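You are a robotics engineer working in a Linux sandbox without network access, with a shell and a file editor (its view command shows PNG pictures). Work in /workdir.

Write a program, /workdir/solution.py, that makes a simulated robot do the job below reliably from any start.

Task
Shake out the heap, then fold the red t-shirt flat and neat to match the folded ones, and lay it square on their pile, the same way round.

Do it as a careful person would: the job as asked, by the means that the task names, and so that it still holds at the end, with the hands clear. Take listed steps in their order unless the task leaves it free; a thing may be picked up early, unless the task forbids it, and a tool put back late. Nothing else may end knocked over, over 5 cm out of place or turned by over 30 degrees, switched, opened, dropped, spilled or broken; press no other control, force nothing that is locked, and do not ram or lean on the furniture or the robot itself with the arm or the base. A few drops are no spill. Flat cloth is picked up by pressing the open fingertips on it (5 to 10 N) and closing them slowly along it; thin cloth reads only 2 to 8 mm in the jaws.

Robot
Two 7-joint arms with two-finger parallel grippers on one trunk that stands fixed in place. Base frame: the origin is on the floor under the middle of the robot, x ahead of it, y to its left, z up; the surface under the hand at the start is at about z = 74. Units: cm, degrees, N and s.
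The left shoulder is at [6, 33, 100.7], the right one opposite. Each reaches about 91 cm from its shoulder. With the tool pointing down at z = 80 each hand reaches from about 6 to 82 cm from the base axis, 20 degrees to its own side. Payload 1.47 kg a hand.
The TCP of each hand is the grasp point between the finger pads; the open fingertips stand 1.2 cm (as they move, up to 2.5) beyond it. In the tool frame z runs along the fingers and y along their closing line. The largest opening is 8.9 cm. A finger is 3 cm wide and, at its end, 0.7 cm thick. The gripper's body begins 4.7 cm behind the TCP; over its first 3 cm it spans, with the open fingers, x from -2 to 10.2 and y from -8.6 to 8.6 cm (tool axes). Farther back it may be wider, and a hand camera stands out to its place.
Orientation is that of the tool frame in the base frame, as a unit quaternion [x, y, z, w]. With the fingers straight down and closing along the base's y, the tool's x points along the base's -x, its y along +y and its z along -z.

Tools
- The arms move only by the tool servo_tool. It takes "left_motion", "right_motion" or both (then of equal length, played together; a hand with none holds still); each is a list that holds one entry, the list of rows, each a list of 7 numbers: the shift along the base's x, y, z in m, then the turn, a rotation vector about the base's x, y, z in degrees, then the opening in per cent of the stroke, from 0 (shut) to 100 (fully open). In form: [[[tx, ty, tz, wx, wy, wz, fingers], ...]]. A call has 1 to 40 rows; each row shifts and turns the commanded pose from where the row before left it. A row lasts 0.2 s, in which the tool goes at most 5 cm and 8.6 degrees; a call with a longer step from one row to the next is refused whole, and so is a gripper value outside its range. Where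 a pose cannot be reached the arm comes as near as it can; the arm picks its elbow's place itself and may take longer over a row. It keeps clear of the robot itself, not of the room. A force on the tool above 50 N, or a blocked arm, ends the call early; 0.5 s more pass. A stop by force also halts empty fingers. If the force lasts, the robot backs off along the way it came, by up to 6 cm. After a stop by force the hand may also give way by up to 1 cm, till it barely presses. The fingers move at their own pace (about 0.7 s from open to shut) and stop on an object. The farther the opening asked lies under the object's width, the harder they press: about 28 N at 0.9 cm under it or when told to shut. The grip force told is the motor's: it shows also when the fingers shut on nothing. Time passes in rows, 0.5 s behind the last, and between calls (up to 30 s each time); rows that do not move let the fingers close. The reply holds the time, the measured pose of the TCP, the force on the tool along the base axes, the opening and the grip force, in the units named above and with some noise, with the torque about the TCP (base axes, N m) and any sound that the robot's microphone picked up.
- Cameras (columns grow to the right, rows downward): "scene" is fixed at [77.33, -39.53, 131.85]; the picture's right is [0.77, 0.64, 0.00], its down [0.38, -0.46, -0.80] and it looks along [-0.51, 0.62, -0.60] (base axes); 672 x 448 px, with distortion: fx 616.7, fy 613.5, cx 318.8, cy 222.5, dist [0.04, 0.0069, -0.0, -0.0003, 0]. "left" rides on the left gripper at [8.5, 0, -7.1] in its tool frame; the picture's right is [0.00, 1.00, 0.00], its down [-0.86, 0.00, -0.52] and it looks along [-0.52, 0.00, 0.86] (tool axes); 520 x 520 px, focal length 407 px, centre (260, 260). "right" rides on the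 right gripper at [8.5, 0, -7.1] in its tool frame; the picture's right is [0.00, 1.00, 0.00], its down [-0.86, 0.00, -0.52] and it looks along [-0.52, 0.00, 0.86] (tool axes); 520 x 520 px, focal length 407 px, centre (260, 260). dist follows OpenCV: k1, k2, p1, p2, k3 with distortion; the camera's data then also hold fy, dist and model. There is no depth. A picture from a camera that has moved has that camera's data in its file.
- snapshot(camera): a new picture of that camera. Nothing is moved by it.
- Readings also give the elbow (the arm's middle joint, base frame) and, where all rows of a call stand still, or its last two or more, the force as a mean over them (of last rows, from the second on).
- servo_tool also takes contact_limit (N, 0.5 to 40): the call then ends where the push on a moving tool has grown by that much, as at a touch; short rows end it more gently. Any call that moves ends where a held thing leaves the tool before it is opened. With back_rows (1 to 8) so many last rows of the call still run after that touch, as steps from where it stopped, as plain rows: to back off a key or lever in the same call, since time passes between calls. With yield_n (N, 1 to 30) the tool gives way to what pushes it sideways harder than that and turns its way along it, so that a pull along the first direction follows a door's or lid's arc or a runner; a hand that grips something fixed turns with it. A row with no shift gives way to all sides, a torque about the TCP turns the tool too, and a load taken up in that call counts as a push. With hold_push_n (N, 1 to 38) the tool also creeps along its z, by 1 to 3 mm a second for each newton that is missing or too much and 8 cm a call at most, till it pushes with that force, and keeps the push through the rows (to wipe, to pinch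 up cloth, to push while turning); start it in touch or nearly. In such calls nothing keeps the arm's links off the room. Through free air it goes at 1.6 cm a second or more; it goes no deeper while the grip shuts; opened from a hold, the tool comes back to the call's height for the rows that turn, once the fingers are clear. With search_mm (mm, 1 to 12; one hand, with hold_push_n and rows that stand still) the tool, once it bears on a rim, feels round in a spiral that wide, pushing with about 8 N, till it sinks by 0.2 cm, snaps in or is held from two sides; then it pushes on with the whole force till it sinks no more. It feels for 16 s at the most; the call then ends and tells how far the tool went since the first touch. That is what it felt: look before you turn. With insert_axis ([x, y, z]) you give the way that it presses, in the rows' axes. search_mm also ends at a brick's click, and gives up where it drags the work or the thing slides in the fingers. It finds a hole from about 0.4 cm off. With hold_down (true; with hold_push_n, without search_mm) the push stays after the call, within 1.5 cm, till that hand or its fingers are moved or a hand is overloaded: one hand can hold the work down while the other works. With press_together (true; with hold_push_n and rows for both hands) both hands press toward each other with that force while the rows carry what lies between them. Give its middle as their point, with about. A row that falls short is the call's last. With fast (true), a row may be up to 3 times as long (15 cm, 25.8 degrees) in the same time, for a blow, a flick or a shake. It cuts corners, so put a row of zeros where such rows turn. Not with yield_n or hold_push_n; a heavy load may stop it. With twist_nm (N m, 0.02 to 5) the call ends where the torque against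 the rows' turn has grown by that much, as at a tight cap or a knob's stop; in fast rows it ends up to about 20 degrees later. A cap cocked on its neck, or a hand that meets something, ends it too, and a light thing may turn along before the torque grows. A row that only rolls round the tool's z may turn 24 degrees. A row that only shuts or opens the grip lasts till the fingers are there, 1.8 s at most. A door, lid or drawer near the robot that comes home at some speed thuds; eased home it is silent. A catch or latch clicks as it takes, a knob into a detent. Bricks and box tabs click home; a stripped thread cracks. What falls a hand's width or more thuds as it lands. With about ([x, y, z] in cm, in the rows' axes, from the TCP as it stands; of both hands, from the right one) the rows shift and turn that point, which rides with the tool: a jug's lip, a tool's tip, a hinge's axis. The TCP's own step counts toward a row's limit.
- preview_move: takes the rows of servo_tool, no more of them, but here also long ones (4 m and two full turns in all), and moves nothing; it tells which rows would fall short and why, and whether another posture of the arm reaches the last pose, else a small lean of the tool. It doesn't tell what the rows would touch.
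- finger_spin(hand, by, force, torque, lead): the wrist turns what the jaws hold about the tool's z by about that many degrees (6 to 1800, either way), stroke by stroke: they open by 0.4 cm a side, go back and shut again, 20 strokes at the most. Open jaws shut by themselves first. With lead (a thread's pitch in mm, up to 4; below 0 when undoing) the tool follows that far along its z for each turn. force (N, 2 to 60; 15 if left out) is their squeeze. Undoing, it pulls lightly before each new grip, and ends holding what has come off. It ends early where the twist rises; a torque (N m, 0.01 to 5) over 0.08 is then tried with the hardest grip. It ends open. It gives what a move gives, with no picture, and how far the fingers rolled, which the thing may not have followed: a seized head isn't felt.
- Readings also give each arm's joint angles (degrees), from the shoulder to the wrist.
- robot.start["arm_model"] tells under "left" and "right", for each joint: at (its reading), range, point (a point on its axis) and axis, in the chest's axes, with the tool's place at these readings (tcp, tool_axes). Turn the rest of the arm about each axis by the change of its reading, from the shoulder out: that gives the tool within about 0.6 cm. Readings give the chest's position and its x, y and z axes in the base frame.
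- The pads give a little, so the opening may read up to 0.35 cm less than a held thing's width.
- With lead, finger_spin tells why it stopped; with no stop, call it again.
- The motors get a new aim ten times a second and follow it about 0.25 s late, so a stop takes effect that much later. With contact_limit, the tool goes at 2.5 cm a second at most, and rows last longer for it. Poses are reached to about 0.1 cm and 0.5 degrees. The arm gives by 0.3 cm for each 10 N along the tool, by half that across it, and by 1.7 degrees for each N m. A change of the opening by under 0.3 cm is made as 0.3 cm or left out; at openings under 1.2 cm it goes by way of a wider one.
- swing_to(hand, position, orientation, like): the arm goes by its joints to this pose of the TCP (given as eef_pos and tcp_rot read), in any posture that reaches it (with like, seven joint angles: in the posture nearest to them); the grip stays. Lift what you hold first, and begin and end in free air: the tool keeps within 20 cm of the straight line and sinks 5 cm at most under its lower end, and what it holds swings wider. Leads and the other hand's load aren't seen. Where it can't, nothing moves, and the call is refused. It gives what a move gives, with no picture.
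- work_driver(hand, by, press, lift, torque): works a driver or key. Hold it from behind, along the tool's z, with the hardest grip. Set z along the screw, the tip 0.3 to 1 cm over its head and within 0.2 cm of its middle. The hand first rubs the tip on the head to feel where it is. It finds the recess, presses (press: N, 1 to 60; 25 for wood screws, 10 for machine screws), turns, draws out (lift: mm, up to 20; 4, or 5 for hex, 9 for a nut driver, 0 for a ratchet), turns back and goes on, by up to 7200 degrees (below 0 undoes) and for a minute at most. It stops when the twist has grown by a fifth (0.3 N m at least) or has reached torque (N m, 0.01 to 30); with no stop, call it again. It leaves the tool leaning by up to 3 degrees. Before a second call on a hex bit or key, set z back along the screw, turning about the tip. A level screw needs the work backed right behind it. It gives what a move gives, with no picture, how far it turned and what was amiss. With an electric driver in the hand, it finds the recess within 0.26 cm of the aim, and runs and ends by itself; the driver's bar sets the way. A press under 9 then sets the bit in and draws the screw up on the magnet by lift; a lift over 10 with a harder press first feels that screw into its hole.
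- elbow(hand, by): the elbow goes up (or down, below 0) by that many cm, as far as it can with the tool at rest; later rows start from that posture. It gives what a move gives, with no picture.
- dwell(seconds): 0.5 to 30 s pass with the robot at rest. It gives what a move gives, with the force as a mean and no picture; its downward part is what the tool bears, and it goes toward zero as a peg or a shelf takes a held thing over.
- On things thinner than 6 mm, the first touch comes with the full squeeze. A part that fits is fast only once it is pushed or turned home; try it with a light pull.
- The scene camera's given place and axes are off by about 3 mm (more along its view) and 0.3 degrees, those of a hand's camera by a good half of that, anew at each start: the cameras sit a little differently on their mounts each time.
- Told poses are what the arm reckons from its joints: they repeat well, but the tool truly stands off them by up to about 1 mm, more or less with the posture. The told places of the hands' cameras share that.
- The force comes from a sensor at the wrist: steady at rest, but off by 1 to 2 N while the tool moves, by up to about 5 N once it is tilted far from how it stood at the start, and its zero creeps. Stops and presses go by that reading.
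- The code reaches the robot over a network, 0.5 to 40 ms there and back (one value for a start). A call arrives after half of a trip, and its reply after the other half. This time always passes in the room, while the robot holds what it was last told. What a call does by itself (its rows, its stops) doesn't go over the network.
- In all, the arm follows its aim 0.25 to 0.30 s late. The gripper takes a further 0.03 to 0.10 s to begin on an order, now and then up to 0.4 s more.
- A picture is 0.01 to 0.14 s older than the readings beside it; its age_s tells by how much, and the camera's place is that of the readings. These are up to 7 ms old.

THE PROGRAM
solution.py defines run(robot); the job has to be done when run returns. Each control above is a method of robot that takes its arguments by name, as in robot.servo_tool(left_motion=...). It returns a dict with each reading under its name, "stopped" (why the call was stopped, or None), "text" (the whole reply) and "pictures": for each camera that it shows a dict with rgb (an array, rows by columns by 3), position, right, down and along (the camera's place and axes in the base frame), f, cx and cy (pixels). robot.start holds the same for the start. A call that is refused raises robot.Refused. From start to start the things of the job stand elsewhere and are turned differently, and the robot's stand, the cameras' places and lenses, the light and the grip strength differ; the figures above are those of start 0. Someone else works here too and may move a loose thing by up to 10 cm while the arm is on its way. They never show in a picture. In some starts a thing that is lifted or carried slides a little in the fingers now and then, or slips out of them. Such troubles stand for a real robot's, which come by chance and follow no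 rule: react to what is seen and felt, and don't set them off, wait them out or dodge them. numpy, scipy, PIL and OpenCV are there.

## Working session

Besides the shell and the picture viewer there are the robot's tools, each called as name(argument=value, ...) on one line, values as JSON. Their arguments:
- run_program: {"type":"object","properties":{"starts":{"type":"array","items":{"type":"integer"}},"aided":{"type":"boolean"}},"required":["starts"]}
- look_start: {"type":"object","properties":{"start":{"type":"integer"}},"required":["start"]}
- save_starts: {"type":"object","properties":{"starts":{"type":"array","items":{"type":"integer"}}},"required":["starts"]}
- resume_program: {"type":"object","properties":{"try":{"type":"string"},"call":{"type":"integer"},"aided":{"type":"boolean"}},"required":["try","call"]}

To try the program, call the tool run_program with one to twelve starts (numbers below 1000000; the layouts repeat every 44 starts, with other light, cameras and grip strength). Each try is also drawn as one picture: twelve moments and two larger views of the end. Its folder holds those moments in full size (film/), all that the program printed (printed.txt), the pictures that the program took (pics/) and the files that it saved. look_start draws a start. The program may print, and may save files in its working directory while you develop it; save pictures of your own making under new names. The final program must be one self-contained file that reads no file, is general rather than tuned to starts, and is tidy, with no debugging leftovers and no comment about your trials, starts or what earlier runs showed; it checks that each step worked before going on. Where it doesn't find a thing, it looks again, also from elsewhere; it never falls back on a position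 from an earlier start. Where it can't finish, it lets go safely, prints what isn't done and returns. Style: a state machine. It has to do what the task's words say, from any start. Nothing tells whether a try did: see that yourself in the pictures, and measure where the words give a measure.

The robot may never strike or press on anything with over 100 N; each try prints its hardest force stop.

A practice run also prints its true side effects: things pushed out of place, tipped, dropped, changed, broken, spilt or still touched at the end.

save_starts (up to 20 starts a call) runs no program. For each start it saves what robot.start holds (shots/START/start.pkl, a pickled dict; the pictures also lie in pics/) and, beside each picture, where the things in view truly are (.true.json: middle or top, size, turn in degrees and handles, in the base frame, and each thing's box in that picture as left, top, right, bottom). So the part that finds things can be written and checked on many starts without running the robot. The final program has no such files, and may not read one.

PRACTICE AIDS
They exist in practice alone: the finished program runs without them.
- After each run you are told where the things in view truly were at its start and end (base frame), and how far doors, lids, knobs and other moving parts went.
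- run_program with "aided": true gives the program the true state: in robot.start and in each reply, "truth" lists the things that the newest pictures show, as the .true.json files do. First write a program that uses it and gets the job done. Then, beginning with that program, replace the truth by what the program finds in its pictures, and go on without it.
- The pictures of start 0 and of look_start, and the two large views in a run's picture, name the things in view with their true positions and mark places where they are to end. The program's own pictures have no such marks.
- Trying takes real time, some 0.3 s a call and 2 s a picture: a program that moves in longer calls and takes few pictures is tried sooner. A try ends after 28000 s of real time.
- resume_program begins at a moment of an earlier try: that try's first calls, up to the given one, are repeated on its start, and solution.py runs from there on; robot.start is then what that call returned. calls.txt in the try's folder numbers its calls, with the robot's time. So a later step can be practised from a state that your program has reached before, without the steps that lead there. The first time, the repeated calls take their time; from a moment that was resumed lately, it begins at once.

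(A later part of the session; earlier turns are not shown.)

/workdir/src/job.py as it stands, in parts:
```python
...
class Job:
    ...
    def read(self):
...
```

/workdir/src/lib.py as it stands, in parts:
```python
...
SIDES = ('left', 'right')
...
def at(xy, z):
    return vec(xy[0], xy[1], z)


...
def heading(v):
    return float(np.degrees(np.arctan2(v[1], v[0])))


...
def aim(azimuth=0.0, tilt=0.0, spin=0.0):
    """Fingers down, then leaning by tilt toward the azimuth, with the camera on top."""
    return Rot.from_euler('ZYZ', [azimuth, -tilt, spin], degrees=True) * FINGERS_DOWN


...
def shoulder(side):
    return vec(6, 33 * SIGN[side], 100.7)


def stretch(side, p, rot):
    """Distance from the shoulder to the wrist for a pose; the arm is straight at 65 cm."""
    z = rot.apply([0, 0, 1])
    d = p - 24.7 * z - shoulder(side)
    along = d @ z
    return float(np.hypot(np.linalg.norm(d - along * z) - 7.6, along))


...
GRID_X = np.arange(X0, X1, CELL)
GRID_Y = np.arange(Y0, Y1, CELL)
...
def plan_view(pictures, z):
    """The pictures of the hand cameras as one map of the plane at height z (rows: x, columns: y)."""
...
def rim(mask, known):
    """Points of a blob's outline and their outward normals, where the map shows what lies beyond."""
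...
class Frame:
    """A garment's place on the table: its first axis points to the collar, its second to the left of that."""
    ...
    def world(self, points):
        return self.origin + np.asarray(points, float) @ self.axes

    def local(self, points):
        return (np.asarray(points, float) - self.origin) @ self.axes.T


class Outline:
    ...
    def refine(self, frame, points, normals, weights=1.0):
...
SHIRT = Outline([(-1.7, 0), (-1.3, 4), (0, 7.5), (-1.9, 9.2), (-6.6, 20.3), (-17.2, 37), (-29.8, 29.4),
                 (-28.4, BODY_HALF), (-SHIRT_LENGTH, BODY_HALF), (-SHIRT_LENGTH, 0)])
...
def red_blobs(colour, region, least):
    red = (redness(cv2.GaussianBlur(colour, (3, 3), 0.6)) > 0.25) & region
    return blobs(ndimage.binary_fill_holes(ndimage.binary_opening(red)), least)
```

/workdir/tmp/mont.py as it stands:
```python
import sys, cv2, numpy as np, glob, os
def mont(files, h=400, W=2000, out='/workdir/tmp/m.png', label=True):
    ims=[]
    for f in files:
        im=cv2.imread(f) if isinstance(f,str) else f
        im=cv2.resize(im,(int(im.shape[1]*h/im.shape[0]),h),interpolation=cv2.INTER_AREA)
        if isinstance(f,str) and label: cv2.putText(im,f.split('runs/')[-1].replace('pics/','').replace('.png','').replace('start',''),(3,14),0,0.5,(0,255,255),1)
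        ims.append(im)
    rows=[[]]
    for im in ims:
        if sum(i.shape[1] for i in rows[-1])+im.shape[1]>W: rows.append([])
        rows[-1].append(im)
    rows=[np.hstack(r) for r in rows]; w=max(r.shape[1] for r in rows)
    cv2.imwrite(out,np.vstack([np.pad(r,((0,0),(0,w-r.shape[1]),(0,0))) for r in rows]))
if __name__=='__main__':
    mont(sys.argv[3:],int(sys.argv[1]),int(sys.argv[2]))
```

View /workdir/tmp/m.png

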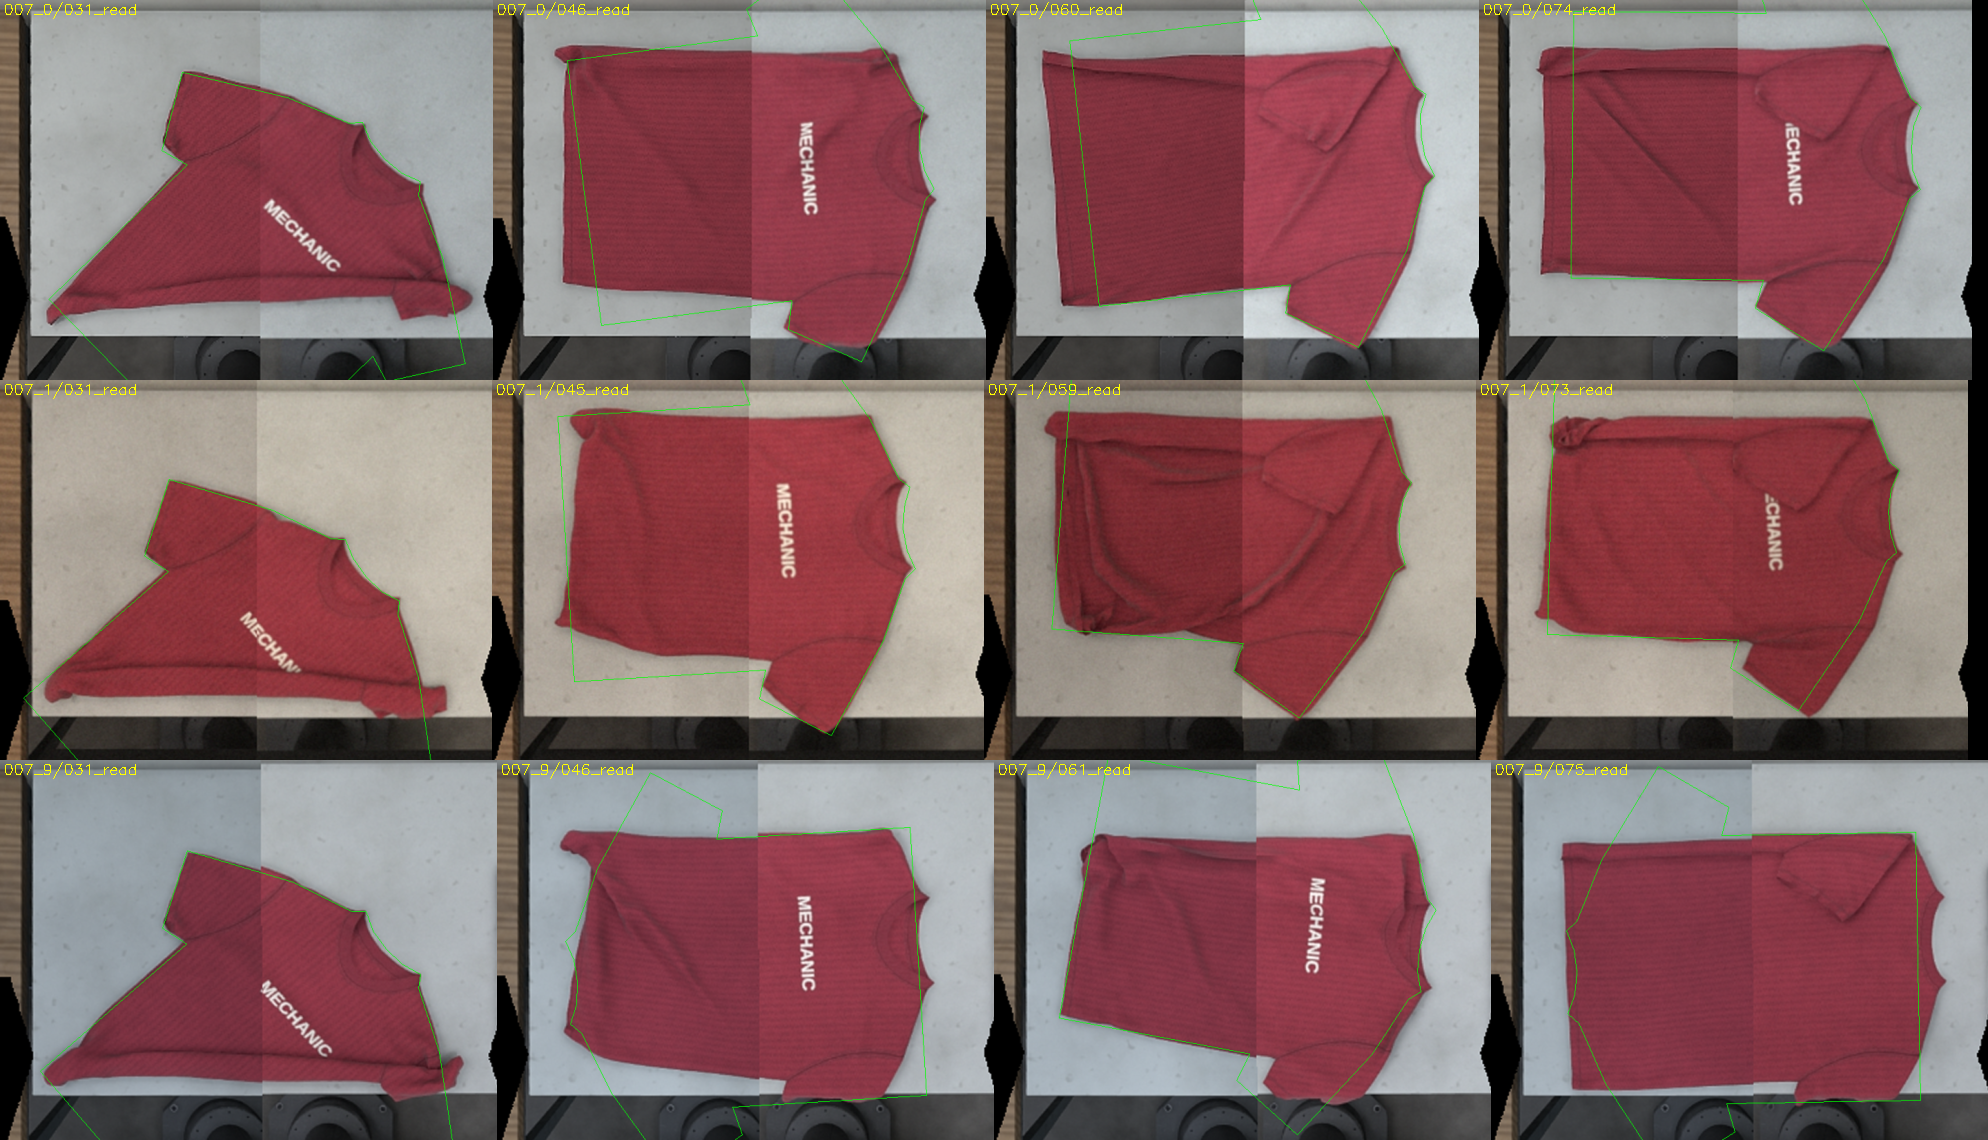

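```bash
cd /workdir; for s in 0 1 9; do echo start $s; grep -A2 -E "hold_push" runs/007_start$s/printed.txt | grep -E "^     [lr] " | grep -vE "w[3-6]\." | cut -c1-70 | tr '\n' ';' | sed 's/  */ /g'; echo; done; cat shots/0/pics/*right.true.json | head -c 1800; ls shots/0 shots/0/pics
```

```text
start 0
 r [ 45.5 -15.8 76.7] F[-0.6 0.5 5.4] w0.71 j[ 7 15 16 137 ; l [50.8 4. 76.8] F[-1.1 0.1 8.1] w0.61 j[ 16 30 18 113 -14 ; l [34.6 47.7 76.5] F[-1.2 -0.6 6.7] w0.44 j[-58 -1 31 159 2 ; r [70.1 7.6 77. ] F[-1.3 -1.3 6. ] w0.41 j[ 29 64 16 60 -53 ; l [41.7 43.4 76.8] F[-1.1 -0.9 8.6] w0.31 j[-14 6 -2 150 1 ; r [ 43.9 -14.5 76.7] F[ 0.3 -0.6 7. ] w0.44 j[ 11 14 15 139 ; l [37.9 42.4 76.7] F[-1.3 -1. 8.8] w0.37 j[ 0 0 -16 157 1 ; r [ 46.5 -15.5 76.7] F[-1.2 0.4 7. ] w0.37 j[ 28 16 -5 135 ;
start 1
 r [52.9 -1. 76.8] F[ 0.5 -0.2 6.2] w0.72 j[ 10 38 28 104 -24 ; l [38.6 -0.7 77. ] F[-1.1 -0.5 6. ] w0.84 j[ 24 21 22 129 -14 ; l [30.1 43.4 76.7] F[-1.3 0.3 6.1] w0.76 j[-55 -14 38 170 23 ; r [60.5 5.6 76.8] F[-0.1 0.6 6.2] w0.76 j[ 23 54 19 72 -18 ; l [43.5 39.9 76.7] F[-0.4 -0.3 6.7] w0.89 j[ -5 7 -5 148 2 ; r [ 39.8 -14.9 76.7] F[ 0.1 -0.5 5.7] w0.4 j[ 28 8 1 147 -; l [44. 37. 77.] F[-0.5 -1.2 6.8] w0.48 j[ 7 7 -13 147 4 26; r [ 42.2 -12.9 76.7] F[-0.4 0.9 8.7] w0.48 j[ 42 12 -12 141 ;
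start 9
 r [62.8 -1.2 76.8] F[ 0.5 -0.2 6. ] w0.68 j[ 11 52 27 78 -26 ; l [42. -1.6 76.8] F[ 1.1 -0.3 6.3] w0.84 j[ 17 27 27 121 -20 ; l [38.8 42.9 76.6] F[0.8 1.1 6.2] w0.72 j[-50 2 32 156 -3 22; r [69.6 2.9 77.1] F[-0.4 -0.6 6.2] w0.36 j[ 40 64 -2 58 -46 ; l [74.8 32.8 77. ] F[-0.2 -0.2 6.6] w0.68 j[ -7 58 12 62 -12 ; r [ 78.5 -15.5 77.3] F[-0.1 0. 6.5] w0.36 j[ 20 58 -4 69 -; l [51.1 39. 76.7] F[0.7 0.1 7.8] w0.32 j[ -8 18 0 132 0 30; r [ 43.3 -12.5 76.8] F[-2. -0.2 8.7] w0.4 j[ 21 14 8 138 -;
{"time_s": 0.0, "things": [{"name": "red work t-shirt", "centre": [50.7, -3.7, 78.4], "corners": [[41.7, 3.4, 74.3], [44.1, -18.2, 74.7], [61.5, -10.9, 75.0], [57.0, 3.8, 80.1]], "top_z": 88.4, "own_corners": [[41.3, -4.5, 74.3], [51.7, -1.9, 74.2], [42.6, -16.2, 75.2], [43.8, 2.2, 74.1]], "lies_open": 0.12, "neck": [61.6, -6.9, 74.4], "box": [257, 72, 520, 365]}, {"name": "folded red t-shirt", "centre": [56.4, -51.2, 76.9], "size": [28.6, 37.2, 2.0], "yaw": -106.0, "tilt": 0, "foot_top_z": [76.0, 77.9], "box": [0, 96, 53, 401]}, {"name": "folded red t-shirt", "centre": [57.9, -50.5, 74.9], "size": [28.6, 37.2, 2.0], "yaw": -109.0, "tilt": 0, "foot_top_z": [73.6, 76.2], "box": [39, 113, 79, 349]}]}shots/0:
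pics
start.pkl

shots/0/pics:
000_left.json
000_left.png
000_left.true.json
000_right.json
000_right.png
000_right.true.json
000_scene.json
000_scene.png
000_scene.true.json
```

```bash
cd /workdir; head -30 runs/007_start0/calls.txt | cut -c1-160; sed -n '/#31 /,/#46 /p' runs/007_start1/printed.txt | cut -c1-170
```

```text
1 3.9 s swing_to
2 7.0 s swing_to
3 7.0 s snapshot
4 7.0 s snapshot
5 9.3 s servo_tool
6 9.3 s snapshot
7 9.3 s snapshot
8 12.7 s servo_tool
9 14.0 s servo_tool
10 21.4 s servo_tool
11 22.6 s servo_tool
12 24.1 s servo_tool
13 28.2 s servo_tool
14 30.9 s servo_tool
15 34.4 s servo_tool
16 36.8 s servo_tool
17 36.8 s snapshot
18 40.4 s servo_tool
19 41.7 s servo_tool
20 49.5 s servo_tool
21 51.0 s servo_tool
22 54.9 s servo_tool
23 57.4 s servo_tool
24 58.1 s servo_tool
25 60.1 s servo_tool
26 64.5 s servo_tool
27 66.4 s servo_tool
28 67.6 s servo_tool
29 70.9 s servo_tool
30 70.9 s snapshot
#31 snap right
fit [ 51.8 -14. ] -48.98043713185061 108.05426511273332 print 26.6875
== read H [[31.6, 43.7, 74.9], [55.6, 14.7, 74.2]] S [[28.6, -27.7, 74.2], [67.3, 20.3, 74.1]] N [50.5, -12.5, 74.2] open 0.52 top 79.6
STATE spread
== spread H [[31.6, 43.7, 74.9], [55.6, 14.7, 74.2]] S [[28.6, -27.7, 74.2], [67.3, 20.3, 74.1]] N [50.5, -12.5, 74.2] open 0.52 top 79.6
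#32 servo n=20  t=75.1 (+4.9, wall 5/413) 
     l [30.  43.4 77.2] F[-0.2  0.2  0. ] w4.99 j[-55 -16  38 170  23  25  88]
     r [60.4  5.5 77.1] F[ 0.1  0.  -0.6] w5.04 j[ 23  54  19  72 -18  58 -87]
#33 servo n=4 {'hold_push_n': 7.0, 'insert_axis': [0, 0, -1]} t=76.5 (+1.4, wall 8/420) 
     l [30.1 43.4 76.5] F[-2.1 -0.2  8.5] w5.08 j[-56 -13  39 170  22  23  88]
     r [60.6  5.5 76.5] F[-2.1 -0.8  7.1] w5.08 j[ 23  55  19  71 -18  57 -87]
#34 servo n=5 {'hold_push_n': 7.0, 'insert_axis': [0, 0, -1]} t=84.3 (+7.8, wall 61/481) 
     l [30.1 43.4 76.7] F[-1.3  0.3  6.1] w0.76 j[-55 -14  38 170  23  23  88]
     r [60.5  5.6 76.8] F[-0.1  0.6  6.2] w0.76 j[ 23  54  19  72 -18  57 -87]
#35 servo n=2  t=85.9 (+1.6, wall 12/493) 
     l [30.  43.4 85.4] F[ 0.3 -0.3 -0.7] w0.72 j[-50 -37  30 166  23  50  86]
     r [60.5  5.5 85.2] F[-0.4  0.5 -0.3] w0.36 j[ 23  48  20  67 -16  68 -88]
#36 servo n=13  t=89.2 (+3.3, wall 25/518) 
     l [ 42.   34.8 138.1] F[-0.3 -0.1 -0.8] w0.72 j[-41 -18  22  67  14 106  76]
     r [ 42.  -11.4 138. ] F[-0.3  0.8 -1. ] w0.36 j[  6 -11  18  66   6  97 -64]
#37 servo n=2 {'contact_limit': 3.5} t=91.6 (+2.4, wall 13/531) STOP stopped in row 2 (right hand): the force on the tool changed by as much as was asked; the commanded p
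     l [ 42.   38.2 138. ] F[ 0.  -2.5 -1. ] w0.72 j[-41 -17  18  67  14 106  72]
     r [ 42.  -14.8 137.9] F[-1.   3.8 -0.5] w0.36 j[  5 -14  13  69   9  97 -70]
     TEXT stopped in row 2 (right hand): the force on the tool changed by as much as was asked; the commanded pose now lies on the row's line, as far along as the tool go
span 51.43024655147565
#38 servo n=1  t=92.4 (+0.8, wall 5/536) 
     l [ 42.   37.6 138. ] F[-0.3 -0.6 -0.7] w0.68 j[-41 -18  20  68  12 105  72]
     r [ 42.  -14.  138.1] F[-0.8  2.1 -0.5] w0.36 j[  6 -13  15  68   6  97 -68]
#39 servo n=5 {'fast': True} t=94.5 (+2.1, wall 15/551) 
     l [ 41.9  37.5 138. ] F[ 0.2 -0.7 -0.8] w0.68 j[-41 -18  20  68  12 105  72]
     r [ 42.  -13.9 138.1] F[-0.4  1.9 -0.7] w0.36 j[  8 -13  14  68   6  97 -68]
#40 servo n=22  t=99.9 (+5.4, wall 41/592) 
     l [76.7 37.4 78. ] F[-0.1 -1.1  0. ] w0.68 j[-20  58  27  67 -28  53  98]
     r [ 76.7 -14.   78. ] F[-0.6  1.8  0.2] w0.36 j[  8  55  11  72 -13  38 -70]
#41 servo n=2  t=101.3 (+1.4, wall 9/601) 
     l [76.8 37.4 78. ] F[0.2 0.2 0. ] w4.49 j[-20  58  27  67 -28  53  98]
     r [ 76.8 -14.1  78. ] F[-0.7  0.5  0.1] w4.56 j[  8  55  11  71 -13  39 -70]
#42 servo n=3  t=103.3 (+2.0, wall 7/609) 
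     l [76.3 37.4 89.9] F[0.1 0.1 0.3] w4.49 j[-20  49  28  63 -24  65  95]
     r [ 76.  -14.3  89.8] F[-0.5  0.2  0.2] w4.56 j[  7  44  13  71 -11  50 -71]
STATE read
#43 servo n=12  t=107.1 (+3.8, wall 3/611) 
     l [ 42.4  26.2 133.1] F[-0.2  0.4  0. ] w8.88 j[-19 -40  16 105  12  73  -1]
     r [ 42.4 -11.7 133. ] F[-0.8  1.4  0.5] w8.88 j[  0 -29  26  96  -5  74  27]
#44 snap left
#45 snap right
fit [ 59.5 -22.8] -86.53608606579812 109.97861636467134 print 34.8125
== read H [[77.9, 35.8, 74.2], [45.0, 39.9, 74.2]] S [[23.4, -9.1, 74.4], [67.1, -5.5, 74.3]] N [59.6, -20.2, 74.2] open 0.77 top 78.6
STATE spread
== spread H [[77.9, 35.8, 74.2], [45.0, 39.9, 74.2]] S [[23.4, -9.1, 74.4], [67.1, -5.5, 74.3]] N [59.6, -20.2, 74.2] open 0.77 top 78.6
#46 servo n=16  t=111.9 (+4.8, wall 9/621) 
```

```bash
cd /workdir; cat > tmp/reach.py <<'E'
import json,numpy as np,sys
sys.path.insert(0,'/workdir')
exec(open('/workdir/src/lib.py').read())
rows=[]
for s in range(44):
    P=None
    for cam in ('right','scene','left'):
        T=json.load(open(f'/workdir/shots/{s}/pics/000_{cam}.true.json'))['things']
        f=[t for t in T if t['name'].startswith('folded')]
        if f:
            t=max(f,key=lambda t:t['centre'][2])
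            if P is None or t['centre'][2]>P['centre'][2]: P=t
    if P is None: print(s,'none'); continue
    F=Frame(P['centre'][:2],P['yaw']+90)
    def best(side,p):
        az=heading(p[:2]-shoulder(side)[:2])
        return min((stretch(side,p,aim(az,t,sp)),t) for t in range(0,121,5) for sp in (0,))
    nl=F.world((-16,12)); fl=F.world((14,12)); fr=F.world((14,-12)); fm=F.world((16,0))
    rows.append((s,*P['centre'][:2],F.angle,best('left',at(nl,81))[0],best('left',at(fl,110))[0],best('left',at(fl,82))[0],best('right',at(fm,112))[0]))
rows.sort(key=lambda r:r[5])
for r in rows: print('%2d pile %5.1f %5.1f ang %4.0f | L near-left %4.0f  far-left high %4.0f low %4.0f | R far %4.0f'%r)
E
python3 tmp/reach.py
```

```text
1 none
4 none
6 none
11 none
12 none
14 none
15 none
16 none
17 none
18 none
19 none
21 none
22 none
25 none
27 none
28 none
30 none
31 none
32 none
36 none
37 none
39 none
41 none
43 none
42 pile  46.9 -38.6 ang    4 | L near-left   42  far-left high   54 low   56 | R far   32
23 pile  55.1 -39.6 ang   21 | L near-left   50  far-left high   55 low   57 | R far   39
 5 pile  54.8 -39.2 ang   17 | L near-left   49  far-left high   56 low   58 | R far   39
35 pile  50.7 -41.8 ang    9 | L near-left   48  far-left high   58 low   59 | R far   36
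38 pile  50.7 -46.2 ang   17 | L near-left   54  far-left high   59 low   60 | R far   36
26 pile  52.2 -41.4 ang    8 | L near-left   48  far-left high   59 low   60 | R far   38
 8 pile  50.1 -46.7 ang   15 | L near-left   53  far-left high   59 low   61 | R far   36
 3 pile  53.3 -42.5 ang    2 | L near-left   48  far-left high   62 low   64 | R far   39
 7 pile  51.8 -49.0 ang   11 | L near-left   55  far-left high   63 low   65 | R far   38
20 pile  49.1 -54.5 ang   17 | L near-left   61  far-left high   64 low   65 | R far   36
29 pile  50.9 -52.8 ang   16 | L near-left   59  far-left high   64 low   65 | R far   37
24 pile  56.0 -49.7 ang   14 | L near-left   58  far-left high   66 low   67 | R far   42
34 pile  59.7 -34.4 ang  -12 | L near-left   43  far-left high   66 low   67 | R far   45
10 pile  60.2 -39.1 ang   -3 | L near-left   48  far-left high   66 low   68 | R far   46
 2 pile  53.0 -47.8 ang   -2 | L near-left   52  far-left high   67 low   69 | R far   40
13 pile  49.9 -47.9 ang   -9 | L near-left   50  far-left high   68 low   69 | R far   37
40 pile  53.5 -46.7 ang   -8 | L near-left   50  far-left high   69 low   70 | R far   40
 9 pile  60.7 -50.8 ang    2 | L near-left   58  far-left high   73 low   75 | R far   48
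33 pile  64.3 -44.7 ang   -4 | L near-left   54  far-left high   74 low   75 | R far   50
 0 pile  56.4 -51.2 ang  -16 | L near-left   55  far-left high   76 low   78 | R far   45
```

```bash
cd /workdir; cat > tmp/t5.py <<'E'
import pickle,sys,numpy as np,cv2
exec(open('/workdir/src/lib.py').read())
exec(open('/workdir/src/job.py').read())
np.set_printoptions(precision=1,suppress=True)
sys.path.insert(0,'/workdir/tmp')
ims=[]
for run,n,near,far,left,fr in [('007_start0',45,30,89.25,52.75,(64,-21,-85)),('007_start0',59,30,89.25,52.75,(66,-22,-85)),('007_start0',73,30,89.25,52.75,(64,-22,-90)),('007_start9',74,34.5,93.25,47.75,(62,-28,-88)),('007_start9',60,34.5,93.25,47.75,(60.5,-25,-100))]:
    pics=[pickle.load(open(f'/workdir/runs/{run}/s{n+k:03d}_{c}.pkl','rb'))['pic'] for k,c in enumerate(SIDES)]
    colour,seen=plan_view(pics,74.4)
    known=seen&(GRID_Y[None,:]>-31)&(GRID_Y[None,:]<left+3)&(GRID_X[:,None]>near-8)
    mask=red_blobs(colour,known,40)[0]
    P,N=rim(mask,known)
    F=Frame(fr[:2],fr[2])
    F=SHIRT.refine(F,P,N,1.0*(F.local(P)[:,0]>-33))
    L=F.local(P)
    im=np.full((660,640,3),255,np.uint8)
    px=lambda Q:np.round(np.stack([320-8*Q[:,1],40-8*Q[:,0]],1)).astype(int)
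    for g in range(-40,41,10): cv2.line(im,(320+8*g,0),(320+8*g,660),(220,220,220)); 
    for g in range(0,80,10): cv2.line(im,(0,40+8*g),(640,40+8*g),(220,220,220))
    cv2.polylines(im,[px(SHIRT.corners)],True,(0,200,0))
    for p in px(L): cv2.circle(im,tuple(map(int,p)),1,(0,0,255),-1)
    ims.append(im); print(run,n,F.origin,F.angle)
import mont; mont.mont(ims,600,1800)
E
python3 tmp/t5.py
```

```text
007_start0 45 [ 63.4 -21.4] -82.91306248790634
007_start0 59 [ 66.6 -22.1] -82.17118155677463
007_start0 73 [ 64.6 -21.5] -87.77374697848357
007_start9 74 [ 63.4 -28.8] -85.65611724446549
007_start9 60 [ 64.8 -26.1] -91.11319578795656
```

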